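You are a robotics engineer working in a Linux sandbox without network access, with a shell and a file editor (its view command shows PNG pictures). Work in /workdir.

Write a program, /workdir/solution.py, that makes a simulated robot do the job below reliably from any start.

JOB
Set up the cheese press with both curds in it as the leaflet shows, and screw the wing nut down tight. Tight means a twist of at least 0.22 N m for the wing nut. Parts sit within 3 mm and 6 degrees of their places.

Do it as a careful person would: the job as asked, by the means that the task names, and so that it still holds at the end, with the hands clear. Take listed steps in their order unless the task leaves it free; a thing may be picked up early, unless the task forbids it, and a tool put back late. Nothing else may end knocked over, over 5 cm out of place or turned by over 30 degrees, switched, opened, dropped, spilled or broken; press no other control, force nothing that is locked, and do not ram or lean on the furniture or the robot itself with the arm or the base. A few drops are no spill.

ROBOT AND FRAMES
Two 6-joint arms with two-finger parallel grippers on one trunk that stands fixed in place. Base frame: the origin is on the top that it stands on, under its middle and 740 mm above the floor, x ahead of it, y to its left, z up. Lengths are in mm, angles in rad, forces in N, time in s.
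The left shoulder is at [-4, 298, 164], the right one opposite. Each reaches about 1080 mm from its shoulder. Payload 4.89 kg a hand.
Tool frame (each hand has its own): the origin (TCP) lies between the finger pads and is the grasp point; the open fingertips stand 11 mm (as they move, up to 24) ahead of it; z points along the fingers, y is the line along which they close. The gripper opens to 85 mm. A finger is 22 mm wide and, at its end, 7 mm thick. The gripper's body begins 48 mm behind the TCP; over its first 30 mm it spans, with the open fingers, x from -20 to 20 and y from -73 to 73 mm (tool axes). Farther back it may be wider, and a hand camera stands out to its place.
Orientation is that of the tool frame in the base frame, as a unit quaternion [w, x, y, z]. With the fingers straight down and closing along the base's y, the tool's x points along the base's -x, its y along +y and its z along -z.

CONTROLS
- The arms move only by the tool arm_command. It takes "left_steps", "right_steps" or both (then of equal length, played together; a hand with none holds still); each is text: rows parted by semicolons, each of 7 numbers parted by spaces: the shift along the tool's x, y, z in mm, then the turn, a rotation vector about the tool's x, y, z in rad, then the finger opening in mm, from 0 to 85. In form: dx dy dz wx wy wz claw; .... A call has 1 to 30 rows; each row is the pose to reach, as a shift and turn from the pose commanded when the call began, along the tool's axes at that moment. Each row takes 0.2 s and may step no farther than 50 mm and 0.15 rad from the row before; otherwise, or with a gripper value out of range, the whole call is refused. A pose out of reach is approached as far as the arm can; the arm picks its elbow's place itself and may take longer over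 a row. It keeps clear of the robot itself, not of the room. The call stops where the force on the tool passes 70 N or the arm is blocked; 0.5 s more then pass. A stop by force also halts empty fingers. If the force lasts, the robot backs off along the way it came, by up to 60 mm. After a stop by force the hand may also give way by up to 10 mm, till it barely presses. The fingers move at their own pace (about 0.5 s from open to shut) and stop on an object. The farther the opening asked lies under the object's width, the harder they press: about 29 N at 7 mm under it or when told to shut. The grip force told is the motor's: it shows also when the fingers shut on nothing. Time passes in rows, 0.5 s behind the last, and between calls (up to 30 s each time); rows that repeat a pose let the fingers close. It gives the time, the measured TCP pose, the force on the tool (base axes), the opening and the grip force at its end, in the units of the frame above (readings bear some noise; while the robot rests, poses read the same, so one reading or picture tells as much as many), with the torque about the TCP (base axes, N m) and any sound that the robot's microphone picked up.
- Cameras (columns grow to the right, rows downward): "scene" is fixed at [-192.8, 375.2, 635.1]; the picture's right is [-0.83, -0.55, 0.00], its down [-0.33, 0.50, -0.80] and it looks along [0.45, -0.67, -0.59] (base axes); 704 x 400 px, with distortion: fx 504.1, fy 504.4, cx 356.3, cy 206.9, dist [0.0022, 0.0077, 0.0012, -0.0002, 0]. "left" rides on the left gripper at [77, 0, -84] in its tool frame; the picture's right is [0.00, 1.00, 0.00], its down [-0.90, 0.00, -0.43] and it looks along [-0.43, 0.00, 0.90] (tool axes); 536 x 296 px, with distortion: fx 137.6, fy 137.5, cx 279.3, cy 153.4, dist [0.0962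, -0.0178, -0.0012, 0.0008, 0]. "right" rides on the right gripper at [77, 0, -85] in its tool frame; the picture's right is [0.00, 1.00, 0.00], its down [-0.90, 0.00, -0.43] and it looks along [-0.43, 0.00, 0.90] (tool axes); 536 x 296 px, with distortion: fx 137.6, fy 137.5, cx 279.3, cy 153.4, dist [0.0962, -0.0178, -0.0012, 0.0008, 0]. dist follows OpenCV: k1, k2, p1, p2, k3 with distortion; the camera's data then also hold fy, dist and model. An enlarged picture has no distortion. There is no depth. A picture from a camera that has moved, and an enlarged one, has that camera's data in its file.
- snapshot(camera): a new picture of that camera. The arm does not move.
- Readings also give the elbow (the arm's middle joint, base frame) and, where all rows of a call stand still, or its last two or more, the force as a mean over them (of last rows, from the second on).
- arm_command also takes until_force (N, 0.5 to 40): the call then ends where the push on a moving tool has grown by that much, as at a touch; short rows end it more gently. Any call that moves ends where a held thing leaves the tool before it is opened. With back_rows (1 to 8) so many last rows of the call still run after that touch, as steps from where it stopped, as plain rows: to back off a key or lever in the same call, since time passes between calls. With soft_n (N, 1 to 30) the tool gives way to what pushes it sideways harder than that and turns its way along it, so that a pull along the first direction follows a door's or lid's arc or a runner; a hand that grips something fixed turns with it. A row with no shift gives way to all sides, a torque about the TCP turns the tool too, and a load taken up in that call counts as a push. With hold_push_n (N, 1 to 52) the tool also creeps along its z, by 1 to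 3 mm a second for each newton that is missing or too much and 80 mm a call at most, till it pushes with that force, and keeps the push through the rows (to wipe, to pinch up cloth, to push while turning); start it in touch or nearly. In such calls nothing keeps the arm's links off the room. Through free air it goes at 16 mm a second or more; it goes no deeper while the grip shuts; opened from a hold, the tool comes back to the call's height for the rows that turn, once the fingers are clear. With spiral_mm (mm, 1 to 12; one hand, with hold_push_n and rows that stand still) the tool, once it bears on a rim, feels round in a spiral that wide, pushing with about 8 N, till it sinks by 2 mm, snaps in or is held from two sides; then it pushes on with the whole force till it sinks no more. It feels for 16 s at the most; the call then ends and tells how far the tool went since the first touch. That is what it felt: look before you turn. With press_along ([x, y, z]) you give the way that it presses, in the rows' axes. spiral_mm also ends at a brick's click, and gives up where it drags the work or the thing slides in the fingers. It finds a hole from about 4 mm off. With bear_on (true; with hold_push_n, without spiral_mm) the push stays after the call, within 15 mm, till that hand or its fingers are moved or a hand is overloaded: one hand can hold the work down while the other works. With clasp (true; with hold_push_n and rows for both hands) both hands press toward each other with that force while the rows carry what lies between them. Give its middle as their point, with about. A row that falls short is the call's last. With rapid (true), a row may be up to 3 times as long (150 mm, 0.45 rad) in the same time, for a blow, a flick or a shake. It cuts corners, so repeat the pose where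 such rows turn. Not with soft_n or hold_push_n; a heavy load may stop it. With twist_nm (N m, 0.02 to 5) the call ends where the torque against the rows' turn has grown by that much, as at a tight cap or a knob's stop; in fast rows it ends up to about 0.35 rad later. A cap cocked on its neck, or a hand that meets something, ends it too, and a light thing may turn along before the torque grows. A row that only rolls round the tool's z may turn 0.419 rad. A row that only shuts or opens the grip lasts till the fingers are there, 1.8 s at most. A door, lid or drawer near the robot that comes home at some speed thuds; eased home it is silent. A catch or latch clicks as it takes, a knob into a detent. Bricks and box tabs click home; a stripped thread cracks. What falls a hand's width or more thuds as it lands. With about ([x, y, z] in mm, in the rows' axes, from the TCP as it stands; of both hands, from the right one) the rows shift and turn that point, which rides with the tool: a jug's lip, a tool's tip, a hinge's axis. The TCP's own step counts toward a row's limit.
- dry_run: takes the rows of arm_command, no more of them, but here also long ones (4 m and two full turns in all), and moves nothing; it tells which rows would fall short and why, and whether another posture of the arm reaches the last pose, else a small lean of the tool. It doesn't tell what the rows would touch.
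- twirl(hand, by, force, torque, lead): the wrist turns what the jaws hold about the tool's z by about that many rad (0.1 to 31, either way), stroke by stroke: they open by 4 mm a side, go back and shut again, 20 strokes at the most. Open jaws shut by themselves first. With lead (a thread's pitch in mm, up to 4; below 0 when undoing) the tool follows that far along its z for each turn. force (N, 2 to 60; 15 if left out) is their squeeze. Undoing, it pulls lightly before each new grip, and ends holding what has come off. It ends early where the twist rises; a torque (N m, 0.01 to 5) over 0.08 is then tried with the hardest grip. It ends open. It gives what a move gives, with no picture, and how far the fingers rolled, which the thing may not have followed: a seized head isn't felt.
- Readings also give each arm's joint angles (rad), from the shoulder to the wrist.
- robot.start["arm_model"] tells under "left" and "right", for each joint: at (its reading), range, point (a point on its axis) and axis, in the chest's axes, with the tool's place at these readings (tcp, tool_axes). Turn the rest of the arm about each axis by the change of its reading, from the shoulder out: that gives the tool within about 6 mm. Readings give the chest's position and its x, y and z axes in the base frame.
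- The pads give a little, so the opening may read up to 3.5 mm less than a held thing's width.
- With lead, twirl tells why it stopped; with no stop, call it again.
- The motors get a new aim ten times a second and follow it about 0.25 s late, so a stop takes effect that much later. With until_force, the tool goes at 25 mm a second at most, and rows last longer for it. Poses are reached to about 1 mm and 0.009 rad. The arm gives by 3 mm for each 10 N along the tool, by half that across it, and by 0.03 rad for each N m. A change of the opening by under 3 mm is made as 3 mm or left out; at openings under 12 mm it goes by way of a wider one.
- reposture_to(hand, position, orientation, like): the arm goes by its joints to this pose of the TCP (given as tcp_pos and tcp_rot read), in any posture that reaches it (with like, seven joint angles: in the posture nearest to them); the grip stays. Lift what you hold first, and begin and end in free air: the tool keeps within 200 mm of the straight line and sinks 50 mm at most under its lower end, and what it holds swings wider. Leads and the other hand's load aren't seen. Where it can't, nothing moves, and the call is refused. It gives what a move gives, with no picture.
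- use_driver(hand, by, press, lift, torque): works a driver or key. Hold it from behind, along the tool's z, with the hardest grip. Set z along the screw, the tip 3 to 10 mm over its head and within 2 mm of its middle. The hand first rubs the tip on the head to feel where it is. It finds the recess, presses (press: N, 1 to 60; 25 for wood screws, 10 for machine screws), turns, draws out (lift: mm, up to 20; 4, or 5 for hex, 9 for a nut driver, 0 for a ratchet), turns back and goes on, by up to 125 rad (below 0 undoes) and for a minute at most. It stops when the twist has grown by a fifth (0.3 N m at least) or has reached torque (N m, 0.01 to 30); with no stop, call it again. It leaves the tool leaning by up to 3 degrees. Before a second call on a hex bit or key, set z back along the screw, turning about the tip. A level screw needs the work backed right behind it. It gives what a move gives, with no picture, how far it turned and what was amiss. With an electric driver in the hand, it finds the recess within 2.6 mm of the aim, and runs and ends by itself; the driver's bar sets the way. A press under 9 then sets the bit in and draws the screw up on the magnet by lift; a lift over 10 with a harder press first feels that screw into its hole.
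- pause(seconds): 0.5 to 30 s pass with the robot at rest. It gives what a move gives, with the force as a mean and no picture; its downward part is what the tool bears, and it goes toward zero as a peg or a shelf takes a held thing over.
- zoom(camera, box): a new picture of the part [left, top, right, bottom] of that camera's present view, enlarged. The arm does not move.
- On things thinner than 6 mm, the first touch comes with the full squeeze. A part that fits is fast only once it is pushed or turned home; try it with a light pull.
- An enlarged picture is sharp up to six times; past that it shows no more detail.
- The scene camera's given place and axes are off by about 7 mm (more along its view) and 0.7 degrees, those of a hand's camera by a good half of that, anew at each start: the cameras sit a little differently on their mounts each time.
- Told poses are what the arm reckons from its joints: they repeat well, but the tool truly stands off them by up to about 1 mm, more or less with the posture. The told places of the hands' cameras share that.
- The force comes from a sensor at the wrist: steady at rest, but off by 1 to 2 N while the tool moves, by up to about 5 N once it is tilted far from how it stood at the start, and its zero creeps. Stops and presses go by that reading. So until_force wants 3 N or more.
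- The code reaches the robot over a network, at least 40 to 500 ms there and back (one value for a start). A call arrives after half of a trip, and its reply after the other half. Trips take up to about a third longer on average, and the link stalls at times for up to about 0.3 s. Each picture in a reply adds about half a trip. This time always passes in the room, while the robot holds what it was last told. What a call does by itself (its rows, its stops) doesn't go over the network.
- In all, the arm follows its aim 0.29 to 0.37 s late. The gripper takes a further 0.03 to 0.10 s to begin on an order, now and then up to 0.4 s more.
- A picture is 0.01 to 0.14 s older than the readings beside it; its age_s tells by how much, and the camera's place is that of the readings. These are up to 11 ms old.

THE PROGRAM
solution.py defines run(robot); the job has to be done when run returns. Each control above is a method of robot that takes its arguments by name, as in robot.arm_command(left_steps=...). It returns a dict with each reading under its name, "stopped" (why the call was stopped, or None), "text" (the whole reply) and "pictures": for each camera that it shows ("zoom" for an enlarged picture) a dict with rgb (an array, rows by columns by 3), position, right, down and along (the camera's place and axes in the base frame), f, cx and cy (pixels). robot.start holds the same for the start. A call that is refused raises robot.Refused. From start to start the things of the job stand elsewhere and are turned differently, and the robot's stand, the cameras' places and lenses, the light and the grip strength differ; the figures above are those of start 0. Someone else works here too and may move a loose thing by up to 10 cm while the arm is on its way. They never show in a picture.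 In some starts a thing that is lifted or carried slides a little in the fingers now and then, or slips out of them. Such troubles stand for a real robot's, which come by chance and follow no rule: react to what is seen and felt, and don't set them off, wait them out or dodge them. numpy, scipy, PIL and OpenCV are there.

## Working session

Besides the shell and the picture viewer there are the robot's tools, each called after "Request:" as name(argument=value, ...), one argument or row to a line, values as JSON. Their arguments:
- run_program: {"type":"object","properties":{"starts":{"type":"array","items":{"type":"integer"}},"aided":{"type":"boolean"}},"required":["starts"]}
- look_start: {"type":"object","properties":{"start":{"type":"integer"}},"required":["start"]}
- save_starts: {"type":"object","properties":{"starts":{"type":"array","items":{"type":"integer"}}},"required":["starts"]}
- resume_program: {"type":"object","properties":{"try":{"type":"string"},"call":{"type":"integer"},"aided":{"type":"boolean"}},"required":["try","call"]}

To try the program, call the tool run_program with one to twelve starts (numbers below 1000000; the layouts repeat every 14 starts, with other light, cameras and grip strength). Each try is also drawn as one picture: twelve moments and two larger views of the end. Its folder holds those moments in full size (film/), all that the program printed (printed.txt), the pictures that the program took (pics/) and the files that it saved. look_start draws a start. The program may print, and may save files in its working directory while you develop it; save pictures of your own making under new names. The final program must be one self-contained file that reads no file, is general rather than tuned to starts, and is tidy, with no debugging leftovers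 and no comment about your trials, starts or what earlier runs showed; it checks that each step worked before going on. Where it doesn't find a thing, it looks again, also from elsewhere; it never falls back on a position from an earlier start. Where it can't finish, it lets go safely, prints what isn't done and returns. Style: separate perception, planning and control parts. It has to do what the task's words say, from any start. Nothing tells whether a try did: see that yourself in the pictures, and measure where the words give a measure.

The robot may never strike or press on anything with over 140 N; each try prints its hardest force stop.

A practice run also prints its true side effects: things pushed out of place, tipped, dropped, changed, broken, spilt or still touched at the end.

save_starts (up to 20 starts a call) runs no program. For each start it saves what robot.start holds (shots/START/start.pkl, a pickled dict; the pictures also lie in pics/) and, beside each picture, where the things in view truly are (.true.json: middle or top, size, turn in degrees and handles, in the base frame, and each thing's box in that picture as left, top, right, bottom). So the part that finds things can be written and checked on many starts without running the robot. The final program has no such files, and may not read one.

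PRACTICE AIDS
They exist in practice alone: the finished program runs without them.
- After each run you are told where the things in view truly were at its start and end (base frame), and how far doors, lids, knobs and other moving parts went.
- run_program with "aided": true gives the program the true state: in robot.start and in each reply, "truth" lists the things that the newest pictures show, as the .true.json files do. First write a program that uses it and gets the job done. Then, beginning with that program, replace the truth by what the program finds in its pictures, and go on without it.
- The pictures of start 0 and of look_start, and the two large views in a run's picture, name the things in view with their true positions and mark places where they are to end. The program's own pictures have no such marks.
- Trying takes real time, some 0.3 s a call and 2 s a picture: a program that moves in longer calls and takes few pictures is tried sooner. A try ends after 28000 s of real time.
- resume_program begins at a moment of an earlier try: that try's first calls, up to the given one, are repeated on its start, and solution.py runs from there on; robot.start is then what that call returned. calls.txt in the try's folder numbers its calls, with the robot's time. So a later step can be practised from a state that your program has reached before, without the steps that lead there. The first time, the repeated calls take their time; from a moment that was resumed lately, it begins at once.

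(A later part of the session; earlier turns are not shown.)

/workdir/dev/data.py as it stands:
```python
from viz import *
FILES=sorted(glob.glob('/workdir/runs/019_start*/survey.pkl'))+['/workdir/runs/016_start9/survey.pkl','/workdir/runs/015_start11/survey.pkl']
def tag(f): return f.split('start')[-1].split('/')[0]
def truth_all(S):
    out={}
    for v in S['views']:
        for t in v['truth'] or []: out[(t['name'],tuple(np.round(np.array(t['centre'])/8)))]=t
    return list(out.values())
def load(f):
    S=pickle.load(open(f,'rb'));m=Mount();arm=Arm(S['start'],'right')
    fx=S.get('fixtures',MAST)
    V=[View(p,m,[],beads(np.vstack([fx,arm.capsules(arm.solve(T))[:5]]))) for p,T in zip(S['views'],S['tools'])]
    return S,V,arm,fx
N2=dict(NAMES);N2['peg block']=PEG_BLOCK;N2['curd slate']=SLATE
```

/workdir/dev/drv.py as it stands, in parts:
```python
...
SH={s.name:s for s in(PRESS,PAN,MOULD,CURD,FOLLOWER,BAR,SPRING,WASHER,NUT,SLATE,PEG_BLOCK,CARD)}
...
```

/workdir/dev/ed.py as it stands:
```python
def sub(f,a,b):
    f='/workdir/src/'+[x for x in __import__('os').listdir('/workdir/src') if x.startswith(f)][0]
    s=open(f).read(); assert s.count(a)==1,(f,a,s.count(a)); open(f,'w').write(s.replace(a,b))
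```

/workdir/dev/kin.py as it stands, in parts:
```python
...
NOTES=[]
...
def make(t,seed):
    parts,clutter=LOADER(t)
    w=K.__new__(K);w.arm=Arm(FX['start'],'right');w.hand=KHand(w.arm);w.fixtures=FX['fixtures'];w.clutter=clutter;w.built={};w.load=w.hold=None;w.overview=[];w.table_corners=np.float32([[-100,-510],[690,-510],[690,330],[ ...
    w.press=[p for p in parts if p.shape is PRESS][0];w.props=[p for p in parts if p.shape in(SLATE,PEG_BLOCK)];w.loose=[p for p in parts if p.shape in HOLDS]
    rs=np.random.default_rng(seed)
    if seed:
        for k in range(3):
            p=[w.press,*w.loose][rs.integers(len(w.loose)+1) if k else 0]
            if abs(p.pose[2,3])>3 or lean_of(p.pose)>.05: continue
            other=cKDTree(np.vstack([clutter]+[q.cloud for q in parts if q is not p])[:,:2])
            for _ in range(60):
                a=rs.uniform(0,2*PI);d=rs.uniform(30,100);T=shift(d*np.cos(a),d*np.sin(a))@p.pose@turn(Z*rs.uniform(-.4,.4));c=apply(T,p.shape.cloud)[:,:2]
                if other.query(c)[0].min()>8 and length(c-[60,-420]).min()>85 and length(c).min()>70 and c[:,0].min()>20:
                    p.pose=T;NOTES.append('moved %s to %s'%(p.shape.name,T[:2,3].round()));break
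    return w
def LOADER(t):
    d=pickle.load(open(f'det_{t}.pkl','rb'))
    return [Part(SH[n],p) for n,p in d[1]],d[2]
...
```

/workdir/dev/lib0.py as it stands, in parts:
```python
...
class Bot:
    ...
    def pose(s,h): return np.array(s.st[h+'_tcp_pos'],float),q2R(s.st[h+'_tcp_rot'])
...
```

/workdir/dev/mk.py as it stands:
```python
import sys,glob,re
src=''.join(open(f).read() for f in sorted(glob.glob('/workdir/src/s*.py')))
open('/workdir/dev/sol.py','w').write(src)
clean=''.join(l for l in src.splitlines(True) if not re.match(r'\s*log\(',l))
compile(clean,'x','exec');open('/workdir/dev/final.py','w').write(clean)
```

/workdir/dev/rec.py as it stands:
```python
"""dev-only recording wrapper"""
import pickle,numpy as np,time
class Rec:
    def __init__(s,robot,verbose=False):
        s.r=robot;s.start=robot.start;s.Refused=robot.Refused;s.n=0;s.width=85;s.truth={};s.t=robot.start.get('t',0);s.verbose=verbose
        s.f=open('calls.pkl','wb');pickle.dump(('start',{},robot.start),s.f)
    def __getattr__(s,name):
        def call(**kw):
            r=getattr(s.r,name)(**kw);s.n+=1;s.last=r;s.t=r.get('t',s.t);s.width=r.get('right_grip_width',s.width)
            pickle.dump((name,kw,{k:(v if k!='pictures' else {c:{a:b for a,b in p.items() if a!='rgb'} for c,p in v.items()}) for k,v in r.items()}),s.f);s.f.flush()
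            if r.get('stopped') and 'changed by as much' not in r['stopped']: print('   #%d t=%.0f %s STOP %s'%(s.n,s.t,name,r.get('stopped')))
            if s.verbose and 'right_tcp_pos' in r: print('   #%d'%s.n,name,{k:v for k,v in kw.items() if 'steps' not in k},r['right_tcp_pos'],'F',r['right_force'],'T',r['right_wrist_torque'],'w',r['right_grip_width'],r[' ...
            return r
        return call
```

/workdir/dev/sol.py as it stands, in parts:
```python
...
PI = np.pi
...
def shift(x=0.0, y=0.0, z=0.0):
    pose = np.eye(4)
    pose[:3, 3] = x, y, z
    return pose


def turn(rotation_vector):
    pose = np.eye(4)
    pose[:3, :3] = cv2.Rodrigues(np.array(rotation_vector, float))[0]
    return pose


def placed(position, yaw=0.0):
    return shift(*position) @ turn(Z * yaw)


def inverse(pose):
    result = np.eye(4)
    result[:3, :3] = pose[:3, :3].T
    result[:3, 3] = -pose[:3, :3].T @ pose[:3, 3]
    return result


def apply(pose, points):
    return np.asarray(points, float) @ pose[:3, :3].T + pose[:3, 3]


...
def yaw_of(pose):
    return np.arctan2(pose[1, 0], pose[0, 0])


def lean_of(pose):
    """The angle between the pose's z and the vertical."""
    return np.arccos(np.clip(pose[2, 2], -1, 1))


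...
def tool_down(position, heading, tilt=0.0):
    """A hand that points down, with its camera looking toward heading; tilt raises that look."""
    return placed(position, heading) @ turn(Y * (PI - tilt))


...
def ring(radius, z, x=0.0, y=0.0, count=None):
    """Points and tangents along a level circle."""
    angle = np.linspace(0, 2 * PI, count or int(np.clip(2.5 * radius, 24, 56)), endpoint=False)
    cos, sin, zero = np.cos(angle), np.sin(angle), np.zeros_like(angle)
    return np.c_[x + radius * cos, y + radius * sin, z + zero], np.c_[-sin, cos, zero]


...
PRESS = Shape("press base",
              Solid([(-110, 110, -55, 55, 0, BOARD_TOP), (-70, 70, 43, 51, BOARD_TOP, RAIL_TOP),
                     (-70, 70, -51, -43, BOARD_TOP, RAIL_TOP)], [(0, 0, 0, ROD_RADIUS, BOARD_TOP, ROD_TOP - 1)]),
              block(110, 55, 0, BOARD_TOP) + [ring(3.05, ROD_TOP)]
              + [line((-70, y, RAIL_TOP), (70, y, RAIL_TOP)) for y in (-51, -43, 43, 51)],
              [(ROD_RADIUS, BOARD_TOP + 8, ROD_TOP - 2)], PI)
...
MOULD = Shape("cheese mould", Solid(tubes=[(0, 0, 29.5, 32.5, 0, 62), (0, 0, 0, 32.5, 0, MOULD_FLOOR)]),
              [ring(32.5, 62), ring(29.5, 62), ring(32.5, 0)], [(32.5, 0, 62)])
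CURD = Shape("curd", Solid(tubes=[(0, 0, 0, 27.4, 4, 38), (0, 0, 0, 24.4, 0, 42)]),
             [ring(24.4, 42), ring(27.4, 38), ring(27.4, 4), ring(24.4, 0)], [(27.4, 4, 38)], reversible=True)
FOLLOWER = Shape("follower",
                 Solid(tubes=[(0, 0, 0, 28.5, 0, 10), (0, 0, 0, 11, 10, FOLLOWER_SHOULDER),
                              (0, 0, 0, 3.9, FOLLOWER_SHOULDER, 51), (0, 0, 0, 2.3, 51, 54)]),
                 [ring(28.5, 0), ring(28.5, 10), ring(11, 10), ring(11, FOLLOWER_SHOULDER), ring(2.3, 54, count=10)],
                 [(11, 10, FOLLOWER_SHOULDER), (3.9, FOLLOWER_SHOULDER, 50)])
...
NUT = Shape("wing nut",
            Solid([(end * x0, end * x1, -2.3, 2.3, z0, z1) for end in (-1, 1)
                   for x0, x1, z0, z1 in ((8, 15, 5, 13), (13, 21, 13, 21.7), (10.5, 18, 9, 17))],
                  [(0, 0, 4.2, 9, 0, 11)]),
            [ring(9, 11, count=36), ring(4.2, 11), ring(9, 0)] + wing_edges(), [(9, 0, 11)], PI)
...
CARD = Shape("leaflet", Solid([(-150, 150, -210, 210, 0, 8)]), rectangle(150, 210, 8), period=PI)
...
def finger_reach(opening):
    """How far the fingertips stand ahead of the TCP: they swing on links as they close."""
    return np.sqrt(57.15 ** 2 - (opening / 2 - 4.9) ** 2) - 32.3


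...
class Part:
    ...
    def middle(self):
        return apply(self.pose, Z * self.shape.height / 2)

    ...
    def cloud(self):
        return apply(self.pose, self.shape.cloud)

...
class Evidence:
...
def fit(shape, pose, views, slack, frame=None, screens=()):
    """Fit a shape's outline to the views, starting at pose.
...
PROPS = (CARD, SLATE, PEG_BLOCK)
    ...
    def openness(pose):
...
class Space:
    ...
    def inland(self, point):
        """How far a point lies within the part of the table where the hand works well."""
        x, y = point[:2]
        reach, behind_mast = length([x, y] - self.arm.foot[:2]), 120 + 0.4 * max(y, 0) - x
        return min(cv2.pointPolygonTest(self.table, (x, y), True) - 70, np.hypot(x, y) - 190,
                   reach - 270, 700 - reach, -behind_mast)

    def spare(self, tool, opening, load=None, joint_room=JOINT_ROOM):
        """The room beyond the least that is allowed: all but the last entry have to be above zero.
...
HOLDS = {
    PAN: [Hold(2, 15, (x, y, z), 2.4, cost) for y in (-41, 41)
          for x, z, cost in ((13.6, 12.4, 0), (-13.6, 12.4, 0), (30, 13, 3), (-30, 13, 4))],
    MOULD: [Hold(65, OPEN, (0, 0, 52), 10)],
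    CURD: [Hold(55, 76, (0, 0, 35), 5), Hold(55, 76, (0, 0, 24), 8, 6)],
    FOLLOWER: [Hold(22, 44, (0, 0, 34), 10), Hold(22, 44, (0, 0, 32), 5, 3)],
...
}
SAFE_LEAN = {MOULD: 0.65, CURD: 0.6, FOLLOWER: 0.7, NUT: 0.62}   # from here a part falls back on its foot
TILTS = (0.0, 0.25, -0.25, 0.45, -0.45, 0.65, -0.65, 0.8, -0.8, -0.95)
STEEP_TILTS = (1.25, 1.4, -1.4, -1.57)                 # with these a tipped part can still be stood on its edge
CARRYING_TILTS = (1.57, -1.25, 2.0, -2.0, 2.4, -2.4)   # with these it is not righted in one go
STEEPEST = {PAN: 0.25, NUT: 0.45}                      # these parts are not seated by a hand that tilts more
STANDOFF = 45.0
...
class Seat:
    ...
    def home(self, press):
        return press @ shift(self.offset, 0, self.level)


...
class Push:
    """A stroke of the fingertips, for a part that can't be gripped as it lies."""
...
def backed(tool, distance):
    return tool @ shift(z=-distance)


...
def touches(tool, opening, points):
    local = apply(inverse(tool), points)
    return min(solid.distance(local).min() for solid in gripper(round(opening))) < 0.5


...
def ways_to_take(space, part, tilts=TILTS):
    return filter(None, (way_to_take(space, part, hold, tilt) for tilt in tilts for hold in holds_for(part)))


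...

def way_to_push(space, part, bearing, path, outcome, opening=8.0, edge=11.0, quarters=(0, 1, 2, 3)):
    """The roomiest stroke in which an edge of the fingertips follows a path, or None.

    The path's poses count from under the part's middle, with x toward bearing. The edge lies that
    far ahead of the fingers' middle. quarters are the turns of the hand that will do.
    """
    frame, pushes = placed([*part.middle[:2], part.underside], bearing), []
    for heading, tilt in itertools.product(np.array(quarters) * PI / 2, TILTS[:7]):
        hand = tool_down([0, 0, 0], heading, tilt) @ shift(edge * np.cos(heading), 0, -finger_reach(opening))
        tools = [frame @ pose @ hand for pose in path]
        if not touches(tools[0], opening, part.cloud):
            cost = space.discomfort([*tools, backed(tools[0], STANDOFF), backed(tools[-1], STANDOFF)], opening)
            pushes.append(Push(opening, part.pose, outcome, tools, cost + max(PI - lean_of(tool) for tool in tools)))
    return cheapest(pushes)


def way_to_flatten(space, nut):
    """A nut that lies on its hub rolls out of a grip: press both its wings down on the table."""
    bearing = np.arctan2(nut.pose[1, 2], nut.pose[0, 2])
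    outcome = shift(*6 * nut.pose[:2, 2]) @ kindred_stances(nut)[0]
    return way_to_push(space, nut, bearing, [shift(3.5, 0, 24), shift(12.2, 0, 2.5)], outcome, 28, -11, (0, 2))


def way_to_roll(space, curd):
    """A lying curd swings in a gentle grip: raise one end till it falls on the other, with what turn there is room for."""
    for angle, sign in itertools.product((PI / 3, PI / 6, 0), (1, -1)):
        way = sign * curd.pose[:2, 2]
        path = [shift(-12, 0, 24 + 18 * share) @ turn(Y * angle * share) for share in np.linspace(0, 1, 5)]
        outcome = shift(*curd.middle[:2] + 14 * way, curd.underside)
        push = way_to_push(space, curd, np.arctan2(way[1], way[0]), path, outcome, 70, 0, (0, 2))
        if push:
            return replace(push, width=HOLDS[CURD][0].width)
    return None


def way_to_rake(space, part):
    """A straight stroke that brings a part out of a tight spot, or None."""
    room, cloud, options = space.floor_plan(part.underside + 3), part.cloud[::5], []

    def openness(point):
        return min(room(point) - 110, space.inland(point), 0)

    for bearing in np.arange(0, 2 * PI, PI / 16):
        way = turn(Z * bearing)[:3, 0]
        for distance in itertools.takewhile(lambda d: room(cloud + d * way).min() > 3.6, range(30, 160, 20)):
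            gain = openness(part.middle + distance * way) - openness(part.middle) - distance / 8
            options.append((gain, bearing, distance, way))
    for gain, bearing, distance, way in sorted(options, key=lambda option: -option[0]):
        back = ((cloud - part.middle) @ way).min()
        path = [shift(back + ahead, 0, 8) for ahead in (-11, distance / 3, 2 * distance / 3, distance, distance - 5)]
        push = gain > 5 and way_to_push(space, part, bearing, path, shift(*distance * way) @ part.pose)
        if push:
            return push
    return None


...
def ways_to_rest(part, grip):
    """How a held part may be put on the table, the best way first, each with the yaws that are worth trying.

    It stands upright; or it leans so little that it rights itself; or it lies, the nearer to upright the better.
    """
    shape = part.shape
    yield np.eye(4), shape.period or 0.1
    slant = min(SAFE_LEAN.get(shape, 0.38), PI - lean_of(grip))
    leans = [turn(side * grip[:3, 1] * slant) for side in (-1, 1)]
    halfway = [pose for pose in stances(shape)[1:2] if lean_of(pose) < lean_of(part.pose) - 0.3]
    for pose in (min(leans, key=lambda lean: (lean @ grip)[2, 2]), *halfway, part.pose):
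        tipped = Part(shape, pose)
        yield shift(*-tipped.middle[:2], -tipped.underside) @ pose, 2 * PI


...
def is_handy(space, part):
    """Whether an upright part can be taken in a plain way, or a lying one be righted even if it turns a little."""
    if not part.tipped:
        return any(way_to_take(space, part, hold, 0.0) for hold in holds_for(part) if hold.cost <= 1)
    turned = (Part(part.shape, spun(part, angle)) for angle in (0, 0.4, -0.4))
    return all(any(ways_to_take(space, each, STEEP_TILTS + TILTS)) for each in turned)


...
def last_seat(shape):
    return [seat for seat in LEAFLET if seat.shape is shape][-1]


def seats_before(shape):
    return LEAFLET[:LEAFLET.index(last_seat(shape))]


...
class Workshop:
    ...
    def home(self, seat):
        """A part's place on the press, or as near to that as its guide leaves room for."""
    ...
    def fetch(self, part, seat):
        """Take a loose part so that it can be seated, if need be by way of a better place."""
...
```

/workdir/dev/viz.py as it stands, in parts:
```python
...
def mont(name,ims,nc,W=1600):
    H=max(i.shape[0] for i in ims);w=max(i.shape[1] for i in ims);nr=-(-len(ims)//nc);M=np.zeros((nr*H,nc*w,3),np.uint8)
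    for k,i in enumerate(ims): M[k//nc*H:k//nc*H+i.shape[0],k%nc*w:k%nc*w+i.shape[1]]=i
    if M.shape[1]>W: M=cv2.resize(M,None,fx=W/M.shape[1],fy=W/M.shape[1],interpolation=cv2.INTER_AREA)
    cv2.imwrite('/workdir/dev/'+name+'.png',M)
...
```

```bash
cd /workdir/dev; cat > e53.py <<'EOF'
from ed import sub
sub('s1b','''CARD: (0.22, 0.09, 0.25, 0.12)}''','''CARD: (0.22, 0.10, 0.50, 0.12)}''')
sub('s1b','''        rise = 0.5 if shape in (PRESS, *PROPS) else 4
        fitted, quality = fit(shape, pose, self.views, [2.5, 2.5, rise, 0, 0, spin], screens=screens)
''','''        reach, rise = 7 if shape is CARD else 2.5, 0.5 if shape in (PRESS, *PROPS) else 4
        fitted, quality = fit(shape, pose, self.views, [reach, reach, rise, 0, 0, spin], screens=screens)
''')
sub('s4','''        for wider in (10, 20):
            if quality < 0.5 and part in self.loose:
                rough, _ = fit(shape, part.pose, views, [wider, wider, *slack[2:]], screens=screens)
                far, better = fit(shape, rough, views, slack, screens=screens)
''','''        for wider, rise, lean in ((10, 1.5, tilt), (4, 4, 0.15), (20, 1.5, tilt)):
            if quality < 0.5 and part in self.loose:
                rough, _ = fit(shape, part.pose, views, [wider, wider, rise, lean, lean, spin], screens=screens)
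                far, better = fit(shape, rough, views, slack, screens=screens)
''')
EOF
python3 e53.py; python3 mk.py; export OMP_NUM_THREADS=1; python3 x5.py 0 > o1.txt 2>&1 & python3 x5.py 1 > o2.txt 2>&1; wait; cat o1.txt o2.txt | cut -c1-90
```

```text
28 15 34s 10578 leafl 0.73 | slate 0.59 | block 0.46 | pan 0.53 | mould 0.71 | mould 0.70 
30 15 34s 7892 leafl 0.82 | slate 0.68 | block 0.49 | pan 0.62 | mould 0.78 | mould 0.74 |
32 15 40s 14840 leafl 0.74 | slate 0.61 | block 0.50 | pan 0.38 | mould 0.71 | mould 0.67 
34 15 32s 8758 leafl 0.80 | slate 0.65 | block 0.49 | pan 0.56 | mould 0.73 | mould 0.71 |
36 15 35s 9149 leafl 0.77 | slate 0.61 | block 0.51 | pan 0.59 | mould 0.71 | mould 0.70 |
40 15 36s 9341 leafl 0.77 | slate 0.51 | block 0.50 | pan 0.59 | mould 0.73 | mould 0.68 |
9 15 36s 8540 leafl 0.77 | slate 0.67 | block 0.52 | pan 0.61 | mould 0.68 | mould 0.66 | 
29 15 34s 8604 leafl 0.80 | slate 0.64 | block 0.52 | pan 0.64 | mould 0.72 | mould 0.71 |
31 15 39s 9454 leafl 0.79 | slate 0.49 | block 0.52 | pan 0.57 | mould 0.71 | mould 0.65 |
33 15 38s 8243 leafl 0.82 | slate 0.55 | block 0.48 | pan 0.61 | mould 0.71 | mould 0.70 |
35 15 35s 10924 leafl 0.86 | slate 0.67 | block 0.47 | pan 0.59 | mould 0.78 | mould 0.76 
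38 15 34s 10404 leafl 0.82 | slate 0.59 | block 0.50 | pan 0.57 | mould 0.74 | mould 0.74 
41 15 34s 9172 leafl 0.77 | slate 0.49 | block 0.48 | pan 0.50 | mould 0.67 | mould 0.67 |
11 15 36s 9098 leafl 0.80 | slate 0.68 | block 0.48 | pan 0.60 | mould 0.77 | mould 0.76 |
```

```bash
cd /workdir/dev; cat > x6.py <<'EOF'
from drv import *
ims=[]
for t in '28 32 30 35 38 9'.split():
    d=pickle.load(open(f'det_{t}.pkl','rb'));im=np.full((580,440,3),255,np.uint8)
    def put(P,f):
        for p in P[np.argsort(P[:,2])]: cv2.circle(im,(int((p[0]+130)/2),int((350-p[1])/2)),1,f(p[2]),-1)
    put(d[2],lambda z:(0,int(max(200-z,0)),255))
    for n,p in d[1]: put(Part(SH[n],p).cloud,lambda z:(255,int(max(200-z,0)),0))
    ims.append(im)
mont('out',ims,3)
EOF
python3 x6.py
```

```text
(no output)
```

View /workdir/dev/out.png

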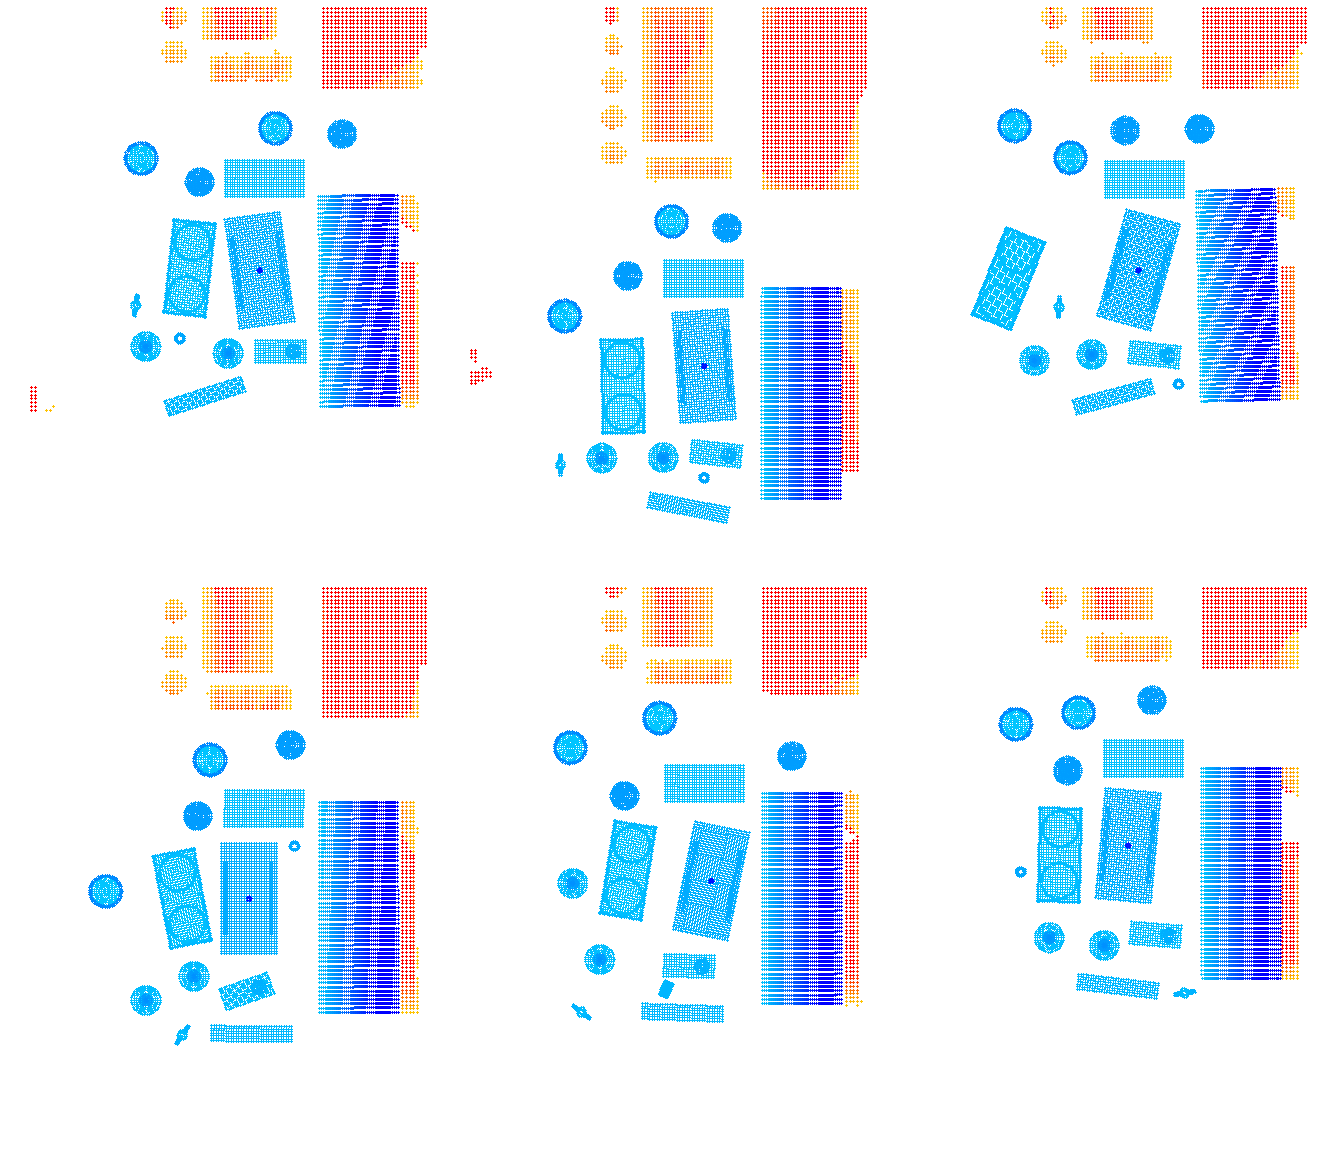

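```bash
cd /workdir/dev; sed -i 's/if p.shape in(SLATE,PEG_BLOCK)\]/if p.shape in PROPS]/' kin.py; cat > u13.py <<'EOF'
"""small parts lying close round the built press: does the planner get them?"""
from kin import *
rs=np.random.default_rng(int(sys.argv[1]));TAGS='28 29 30 31 32 33 34 35 36 38 40 41 9 11'.split()
KINDS=dict(nutU=(NUT,X*0.,0),nutA=(NUT,X*2.12,0),nutB=(NUT,X*PI/2,0),curd=(CURD,Y*PI/2,0),mould=(MOULD,Y*PI/2,0),foll=(FOLLOWER,Y*2.046,0),follU=(FOLLOWER,X*0.,0),spring=(SPRING,Y*PI/2,0),washer=(WASHER,X*0.,0),curdU=(CURD,X*0.,0))
def case(kind,rs):
    shape,fall,roll=KINDS[kind];t=rs.choice(TAGS);w=make(t,0);seat=last_seat(shape)
    for s in seats_before(shape):
        w.built[s]=Part(s.shape,s.home(w.press.pose));w.loose.remove(next(p for p in w.loose if p.shape is s.shape))
    p=next(p for p in w.loose if p.shape is shape);other=cKDTree(np.vstack([w.clutter]+[q.cloud[q.cloud[:,2]<shape.height+10] for q in w.parts if q is not p])[:,:2]);base=cKDTree(w.press.cloud[:,:2])
    for _ in range(2000):
        xy=w.press.pose[:3,3]+rs.normal(size=3)*90;T=turn(Z*rs.uniform(0,2*PI))@turn(fall);q=Part(shape,T)
        T=shift(xy[0]-q.middle[0],xy[1]-q.middle[1],-q.underside)@T;c=apply(T,shape.cloud)[:,:2]
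        if other.query(c)[0].min()>4 and base.query(c)[0].min()<50: break
    p.pose=T;loc=apply(inverse(w.press.pose),p.middle);far=np.sign(w.press.pose[0,1])
    return w,p,seat,'%s %s along %.0f far %.0f'%(kind,t,loc[0],loc[1]*far)
if __name__=='__main__':
 for kind in sys.argv[3:]:
  for n in range(int(sys.argv[2])):
    w,p,seat,txt=case(kind,np.random.default_rng([int(sys.argv[1]),n,len(kind),ord(kind[-1])]));NOTES.clear();t0=time.time();res='ok'
    try: w.fetch(p,seat)
    except Trouble as e: res='FAIL %s'%str(e)[:20]
    print(n,txt,res,'%.0fs'%(time.time()-t0),'pushes',sum('PUSH' in n for n in NOTES),'slides',sum('SLIDE' in n for n in NOTES),flush=True)
EOF
export OMP_NUM_THREADS=1; timeout 560 python3 u13.py 1 14 nutA washer > o1.txt 2>&1 & timeout 560 python3 u13.py 1 14 nutB spring > o2.txt 2>&1; wait; cat o1.txt o2.txt | cut -c1-120
```

```text
0 nutA 29 along -64 far -126 ok 2s pushes 0 slides 0
1 nutA 32 along -123 far -60 FAIL the hand can't get a 5s pushes 2 slides 0
2 nutA 31 along -112 far 83 ok 7s pushes 1 slides 0
3 nutA 31 along -64 far -78 FAIL the hand can't get a 16s pushes 0 slides 0
4 nutA 33 along -86 far -125 ok 12s pushes 0 slides 0
5 nutA 41 along 4 far -102 ok 2s pushes 0 slides 0
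6 nutA 36 along 151 far -80 ok 2s pushes 0 slides 0
7 nutA 35 along -7 far 114 ok 8s pushes 1 slides 0
8 nutA 30 along 13 far -107 ok 5s pushes 0 slides 0
9 nutA 31 along 131 far 105 ok 5s pushes 0 slides 0
10 nutA 40 along -66 far 98 ok 4s pushes 0 slides 0
11 nutA 31 along 141 far -14 ok 6s pushes 1 slides 0
12 nutA 29 along -85 far -84 ok 14s pushes 1 slides 0
13 nutA 38 along 140 far -6 FAIL the hand can't get a 1s pushes 0 slides 0
0 washer 30 along -128 far -42 ok 3s pushes 0 slides 0
1 washer 35 along 29 far 114 ok 17s pushes 0 slides 0
2 washer 34 along 25 far -77 ok 33s pushes 1 slides 0
3 washer 34 along -173 far -56 ok 2s pushes 0 slides 0
4 washer 32 along -104 far -113 FAIL the hand can't get a 20s pushes 1 slides 0
5 washer 36 along -32 far 84 FAIL the hand can't get a 25s pushes 0 slides 0
6 washer 36 along 16 far -118 ok 2s pushes 0 slides 0
7 washer 33 along -154 far -71 ok 3s pushes 0 slides 0
8 washer 11 along -87 far -94 ok 3s pushes 0 slides 0
9 washer 9 along 55 far -115 ok 2s pushes 0 slides 0
10 washer 36 along 94 far 74 ok 5s pushes 0 slides 0
11 washer 29 along 9 far -79 ok 26s pushes 1 slides 0
12 washer 31 along -74 far -116 ok 8s pushes 1 slides 0
13 washer 35 along 76 far 90 ok 4s pushes 0 slides 0
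0 nutB 32 along -37 far 89 FAIL the hand can't get a 0s pushes 0 slides 0
1 nutB 38 along -82 far 81 ok 7s pushes 2 slides 0
2 nutB 30 along 36 far -101 ok 6s pushes 1 slides 0
3 nutB 41 along 91 far -87 FAIL the hand can't get a 16s pushes 1 slides 0
4 nutB 29 along -44 far -102 ok 3s pushes 1 slides 0
5 nutB 11 along 5 far -83 ok 13s pushes 2 slides 0
6 nutB 33 along 17 far -110 ok 6s pushes 1 slides 0
7 nutB 31 along -77 far 89 ok 9s pushes 1 slides 0
8 nutB 38 along 98 far -124 ok 6s pushes 1 slides 0
9 nutB 31 along 7 far -88 ok 15s pushes 2 slides 0
10 nutB 34 along -49 far 86 FAIL the hand can't get a 0s pushes 0 slides 0
11 nutB 31 along 134 far -67 ok 2s pushes 1 slides 0
12 nutB 11 along 18 far -93 ok 3s pushes 1 slides 0
13 nutB 32 along -149 far -75 ok 4s pushes 1 slides 0
0 spring 34 along -97 far -80 FAIL the hand can't take  154s pushes 0 slides 0
1 spring 33 along -18 far 76 FAIL the hand can't get a 10s pushes 0 slides 0
2 spring 41 along -43 far -78 FAIL the hand can't get a 34s pushes 0 slides 0
3 spring 38 along -59 far 87 FAIL the hand can't get a 5s pushes 0 slides 0
4 spring 30 along -57 far -92 FAIL the hand can't take  155s pushes 0 slides 0
5 spring 35 along 88 far -97 ok 3s pushes 0 slides 0
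6 spring 40 along 54 far 85 FAIL the hand can't get a 5s pushes 0 slides 0
7 spring 35 along -11 far -71 FAIL the hand can't get a 27s pushes 0 slides 0
8 spring 38 along 86 far -92 ok 2s pushes 0 slides 0
9 spring 35 along 79 far 96 ok 36s pushes 0 slides 0
```

```bash
cd /workdir/dev; cat > x7.py <<'EOF'
from u13 import *
ims=[]
for kind,n in [('nutA',1),('nutA',3),('nutA',13),('washer',4),('washer',5),('nutB',0),('nutB',3),('nutB',10),('spring',0),('spring',1),('spring',2),('spring',7)]:
    w,p,seat,txt=case(kind,np.random.default_rng([1,n,len(kind),ord(kind[-1])]))
    im=np.full((400,400,3),255,np.uint8);c=w.press.pose[:3,3]
    def put(P,f):
        for q in P[np.argsort(P[:,2])]: cv2.circle(im,(int(q[0]-c[0]+200),int(200-q[1]+c[1])),1,f(q[2]),-1)
    put(np.vstack([q.cloud for q in w.parts if q is not p]),lambda z:(255,int(max(220-1.5*z,0)),0));put(p.cloud,lambda z:(0,0,255));cv2.putText(im,txt,(5,15),0,.5,0);ims.append(im)
mont('out',ims,4)
EOF
python3 x7.py
```

```text
Traceback (most recent call last):
  File "/workdir/dev/x7.py", line 1, in <module>
    from u13 import *
  File "/workdir/dev/u13.py", line 3, in <module>
    rs=np.random.default_rng(int(sys.argv[1]));TAGS='28 29 30 31 32 33 34 35 36 38 40 41 9 11'.split()
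                                 ~~~~~~~~^^^
IndexError: list index out of range
```

View /workdir/dev/out.png

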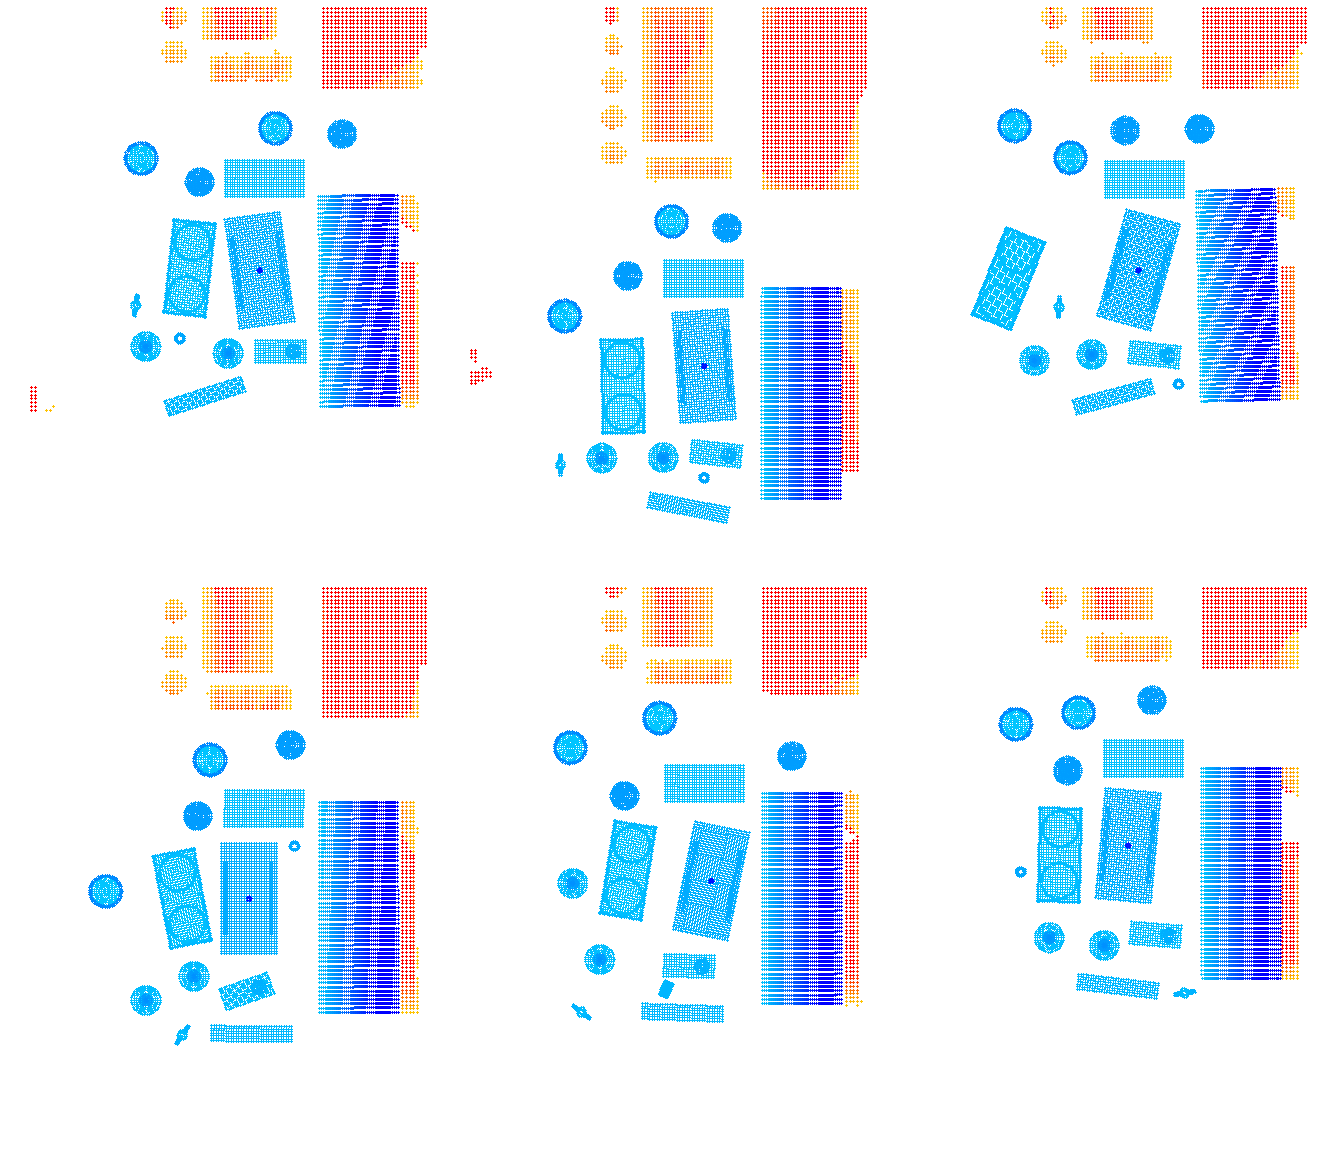

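```bash
cd /workdir/dev; sed -i 's/^rs=np.random.default_rng(int(sys.argv\[1\]));TAGS/TAGS/' u13.py; python3 x7.py
```

```text
(no output)
```

View /workdir/dev/out.png

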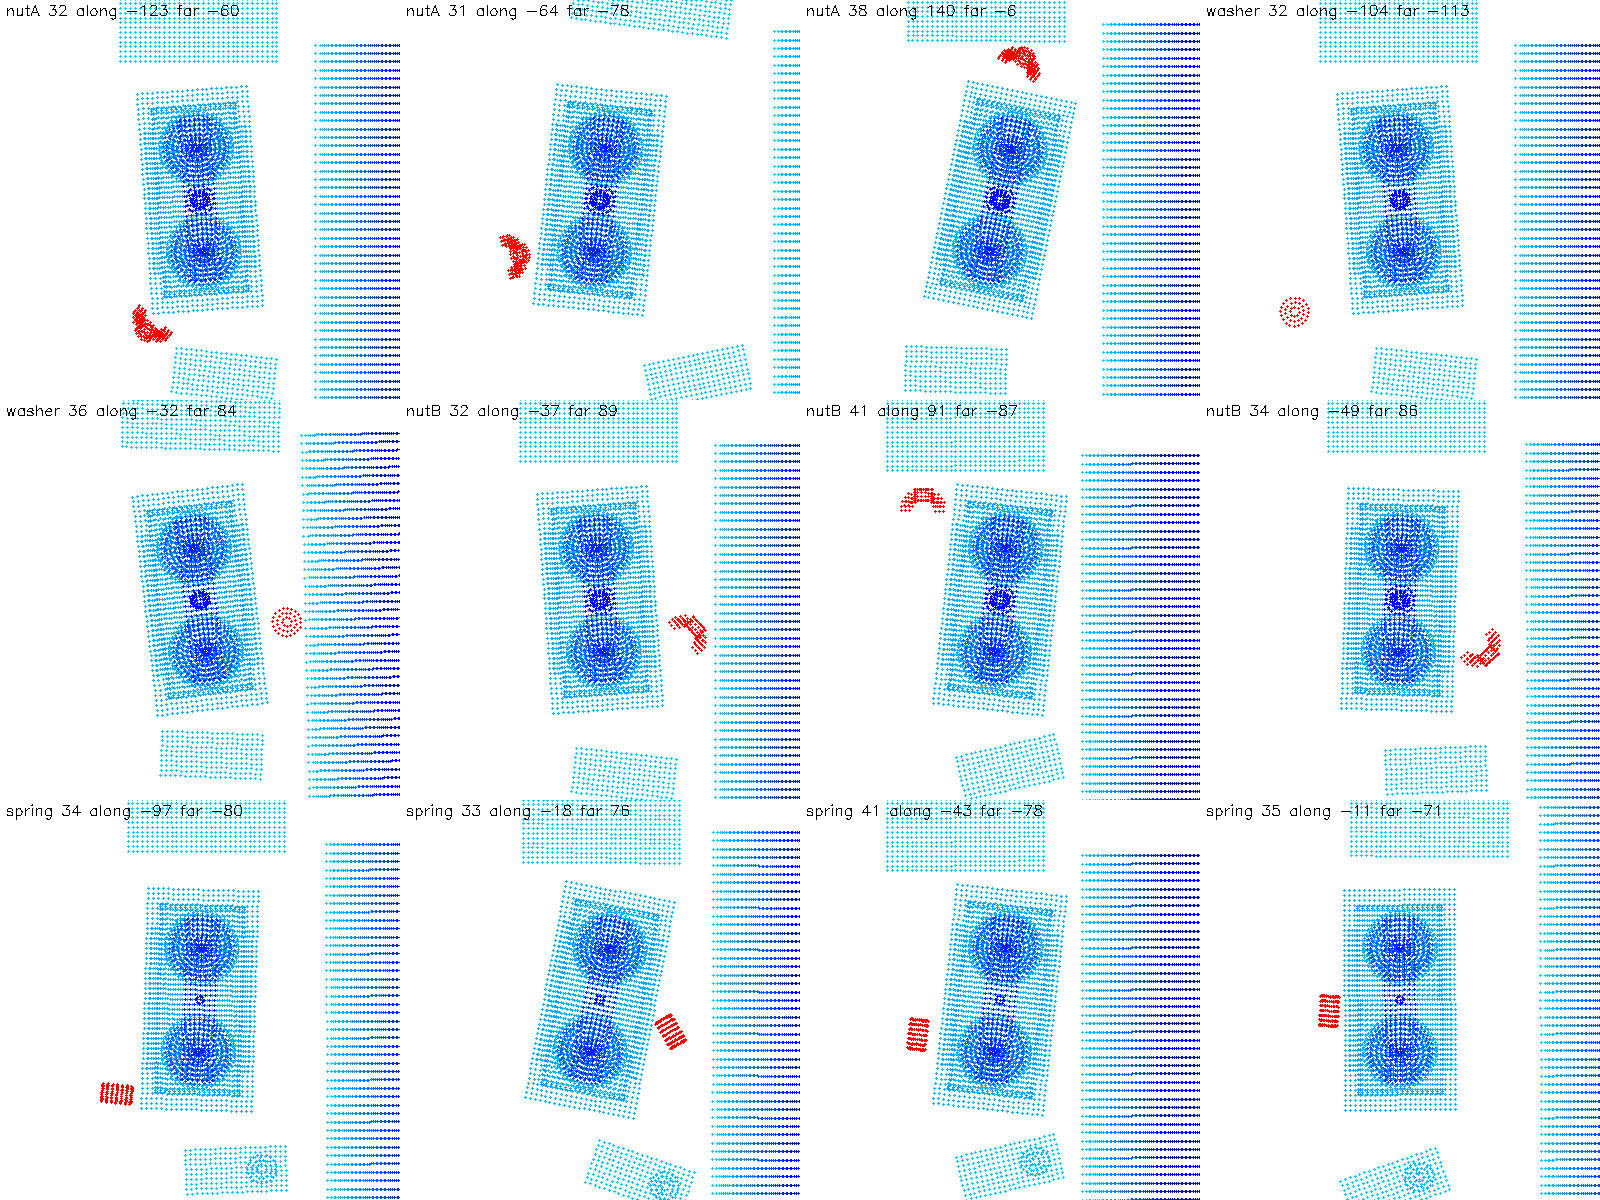

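```bash
cd /workdir/dev; cat > x8.py <<'EOF'
from u13 import *
for kind,n in [('nutA',3),('spring',2),('spring',7)]:
    w,p,seat,txt=case(kind,np.random.default_rng([1,n,len(kind),ord(kind[-1])]));print(txt,p.middle)
    space=w.space(p);cloud=p.cloud[::5]
    bearing=yaw_of(w.press.pose)+PI;way=turn(Z*bearing)[:3,0];back=((cloud-p.middle)@way).min()
    frame=placed([*p.middle[:2],p.underside],bearing)
    for q in range(4):
      for tilt in TILTS[:7]:
        heading=q*PI/2;hand=tool_down([0,0,0],heading,tilt)@shift(11*np.cos(heading),0,-finger_reach(8))
        tool=frame@shift(back-11,0,8)@hand
        s=space.spare(tool,8)
        if s[:-1].min()>-12: print(q,tilt,touches(tool,8,p.cloud),s.round(0),space.spare(backed(tool,45),8).round(0))
EOF
python3 x8.py
```

```text
nutA 31 along -64 far -78 [ 256.03 -251.29    7.63]
1 0.0 True [ 11.  -0.   7.  27.  36. 171.  30.  30.] [ 27.   7.  52.  53.  51. 174.  30.  30.]
spring 41 along -43 far -78 [ 351.06 -205.96    9.4 ]
1 0.0 True [ 11.  -1.   7.  28. 117. 176.  30.  30.] [ 27.  10.  52.  49. 133. 176.  30.  30.]
1 0.25 True [ 11.  24.   5.  72.  74. 171.  30.  30.] [ 29.  26.  49.  87.  85. 169.  30.  30.]
1 0.45 True [ 12.  26.   3.  82.  45. 154.  30.  30.] [ 29.  26.  44.  87.  48. 142.  30.  30.]
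1 0.65 True [ 13.  26.   2.  62.  28. 128.  30.  30.] [ 29.  26.  37.  87.  21. 125.  30.  30.]
3 -0.25 True [ 11.  -3.   5.  72.  74. 179.  30.  30.] [ 29.   8.  49.  87.  85. 180.  30.  30.]
3 -0.45 True [ 12.  19.   3.  82.  45. 155.  30.  30.] [ 29.  26.  44.  87.  48. 171.  30.  30.]
3 -0.65 True [ 13.  26.   2.  62.  28. 128.  30.  30.] [ 29.  26.  37.  87.  21. 137.  30.  30.]
spring 35 along -11 far -71 [ 297.33 -298.43    9.4 ]
1 0.0 True [  4.  -8.   7.  21.  36. 173.  30.  30.] [ 21.   3.  52.  43.  49. 173.  30.  30.]
```

```bash
cd /workdir/dev; cat > x9.py <<'EOF'
from u13 import *
kind,n=sys.argv[1],int(sys.argv[2])
w,p,seat,txt=case(kind,np.random.default_rng([1,n,len(kind),ord(kind[-1])]));print(txt,p.middle)
sol.log=lambda *a,**k: print(*map(fmt,a),flush=True)
try: w.fetch(p,seat)
except Trouble as e: print(e)
EOF
export OMP_NUM_THREADS=1; timeout 100 python3 x9.py spring 0 > o1.txt 2>&1 & timeout 100 python3 x9.py washer 4 >o2.txt 2>&1; wait; cut -c1-200 o1.txt o2.txt
```

```text
spring 34 along -97 far -80 [ 307.88 -286.11    9.4 ]
grasp spring Hold(width=19, opening=40, point=(0, 0, 18), bite=8, cost=0.0, aside=0.0, heading=0.0, roll=0.006) 89.95 5.02 False
aside [ 274.92 -221.57   11.9 ] 90.00
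grasp spring Hold(width=19, opening=40, point=(0, 0, 18), bite=8, cost=0.0, aside=0.0, heading=0.0, roll=0.006) 89.95 4.19 False
aside [ 274.92 -221.57   11.9 ] 90.00
grasp spring Hold(width=19, opening=40, point=(0, 0, 18), bite=8, cost=0.0, aside=0.0, heading=0.0, roll=0.006) 89.95 4.19 False
washer 32 along -104 far -113 [ 292.84 -494.03    2.  ]
aside PUSH washer 8.00 5 14.32 [ 292.84 -494.03    2.  ] [ 281.36 -466.32    2.  ]
pushed [0. 0. 0.] [0. 0. 0.]
the hand can't get at the washer
```

```bash
cd /workdir/dev; cat > e54.py <<'EOF'
from ed import sub
sub('s2b','''def way_to_push(space, part, bearing, path, outcome, opening=8.0, edge=11.0, quarters=(0, 1, 2, 3)):
''','''def way_to_push(space, part, bearing, path, outcome, opening=8.0, edge=11.0, quarters=(0, 2), asides=(0,)):
''')
sub('s2b','''    far ahead of the fingers' middle. quarters are the turns of the hand that will do.
''','''    far ahead of the fingers' middle. quarters are the turns of the hand that will do, asides its shifts.
''')
sub('s2b','''    for heading, tilt in itertools.product(np.array(quarters) * PI / 2, TILTS[:7]):
        hand = tool_down([0, 0, 0], heading, tilt) @ shift(edge * np.cos(heading), 0, -finger_reach(opening))
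''','''    for heading, tilt, aside in itertools.product(np.array(quarters) * PI / 2, PUSHING_TILTS, asides):
        tips = edge * np.array([np.cos(heading), np.sin(heading)])
        hand = tool_down([0, aside, 0], heading, tilt) @ shift(*tips, -finger_reach(opening))
''')
sub('s2b','''            pushes.append(Push(opening, part.pose, outcome, tools, cost + max(PI - lean_of(tool) for tool in tools)))
''','''            cost += max(PI - lean_of(tool) for tool in tools) + abs(aside) / 4
            pushes.append(Push(opening, part.pose, outcome, tools, cost))
''')
sub('s2b','''STEEPEST = ''','''PUSHING_TILTS = (*TILTS[:7], 0.12, -0.12)
STEEPEST = ''')
sub('s2b''',''', outcome, 28, -11, (0, 2))''',''', outcome, 28, -11)''')
sub('s2b''',''', outcome, 70, 0, (0, 2))''',''', outcome, 70, 0)''')
sub('s2b','''        return min(room(point) - 110, space.inland(point), 0)
''','''        return room(point + ring(40, 0, count=8)[0]).clip(0, 130).mean() + min(space.inland(point), 0)
''')
sub('s2b','''room(cloud + d * way).min() > 3.6, range(30, 160, 20)):
            gain = openness(part.middle + distance * way) - openness(part.middle) - distance / 8
''','''room(cloud + d * way).min() > 3.6, range(30, 160, 30)):
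            gain = openness(part.middle + distance * way) - openness(part.middle) - distance / 16
''')
sub('s2b','''        push = gain > 5 and way_to_push(space, part, bearing, path, shift(*distance * way) @ part.pose)
''','''        outcome = shift(*distance * way) @ part.pose
        push = gain > least and way_to_push(space, part, bearing, path, outcome, quarters=range(4), asides=(0, 6, -6))
''')
sub('s2b','''def way_to_rake(space, part):
    """A straight stroke that brings a part out of a tight spot, or None."""
''','''def way_to_rake(space, part):
    """A straight stroke that brings a part out of a tight spot, or None."""
    least = 3 + 10 * space.least.min()
''')
sub('s2b','''    return all(any(ways_to_take(space, each, STEEP_TILTS + TILTS)) for each in turned)
''','''    tilts = [tilt for tilt in STEEP_TILTS + TILTS if abs(tilt) < 1 + SAFE_LEAN[part.shape]]
    return all(any(ways_to_take(space, each, tilts)) for each in turned)
''')
sub('s2b','''SAFE_LEAN = {MOULD: 0.65, CURD: 0.6, FOLLOWER: 0.7, NUT: 0.62}   # from here a part falls back on its foot
''','''# From this lean a part falls back on its foot.
SAFE_LEAN = dict.fromkeys(HOLDS, 0.38) | {MOULD: 0.65, CURD: 0.6, FOLLOWER: 0.7, NUT: 0.62}
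''')
sub('s2b','''SAFE_LEAN.get(shape, 0.38)''','''SAFE_LEAN[shape]''')
EOF
python3 e54.py; python3 mk.py; cat > x10.py <<'EOF'
from drv import *
for h in range(4):
    heading=h*PI/2;tips=11*np.array([np.cos(heading),np.sin(heading)]);T=tool_down([0,0,0],heading,0)@shift(*tips,-finger_reach(8));print(T[:3,3])
EOF
python3 x10.py; sed -i 's/^ for kind in sys.argv\[3:\]:/ for kind in sys.argv[3:]:/; s/  for n in range(int(sys.argv\[2\])):/  for n in eval(sys.argv[2]):/' u13.py
export OMP_NUM_THREADS=1; (timeout 500 python3 u13.py 1 1,3,13 nutA;timeout 200 python3 u13.py 1 4,5 washer;timeout 200 python3 u13.py 1 0,3,10 nutB) > o1.txt 2>&1 & timeout 560 python3 u13.py 1 0,1,2,3,4,6,7 spring > o2.txt 2>&1; wait; cat o1.txt o2.txt | cut -c1-120
```

```text
[-11.     0.    24.84]
[-11.    -0.    24.84]
[-11.    -0.    24.84]
[-11.     0.    24.84]
Still running in the background as job /tmp/bash_jobs.1000/078efd28dab4 (pid 15040).
```

```bash
cd /workdir/dev; cat /tmp/bash_jobs.1000/078efd28dab4/rc 2>/dev/null; ps aux | grep u13 | grep -v grep | head; cat o1.txt o2.txt | cut -c1-120; grep -n "PUSHING_TILTS\|least = 3" ../src/s2b_plan.py
```

```text
0
1 nutA 32 along -123 far -60 ok 10s pushes 1 slides 0
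3 nutA 31 along -64 far -78 ok 325s pushes 5 slides 0
13 nutA 38 along 140 far -6 ok 8s pushes 1 slides 0
4 washer 32 along -104 far -113 FAIL the washer is not wh 58s pushes 6 slides 0
5 washer 36 along -32 far 84 FAIL the hand can't get a 52s pushes 0 slides 0
0 nutB 32 along -37 far 89 FAIL the hand can't get a 14s pushes 0 slides 0
3 nutB 41 along 91 far -87 FAIL the hand can't get a 114s pushes 1 slides 0
10 nutB 34 along -49 far 86 ok 28s pushes 5 slides 0
0 spring 34 along -97 far -80 FAIL the hand can't take  169s pushes 0 slides 0
1 spring 33 along -18 far 76 FAIL the hand can't get a 60s pushes 1 slides 0
2 spring 41 along -43 far -78 ok 52s pushes 1 slides 0
3 spring 38 along -59 far 87 FAIL the hand can't get a 33s pushes 0 slides 0
4 spring 30 along -57 far -92 FAIL the hand can't take  169s pushes 0 slides 0
6 spring 40 along 54 far 85 FAIL the spring is not wh 76s pushes 6 slides 0
161:PUSHING_TILTS = (*TILTS[:7], 0.12, -0.12)
331:    for heading, tilt, aside in itertools.product(np.array(quarters) * PI / 2, PUSHING_TILTS, asides):
363:    least = 3 + 10 * space.least.min()
```

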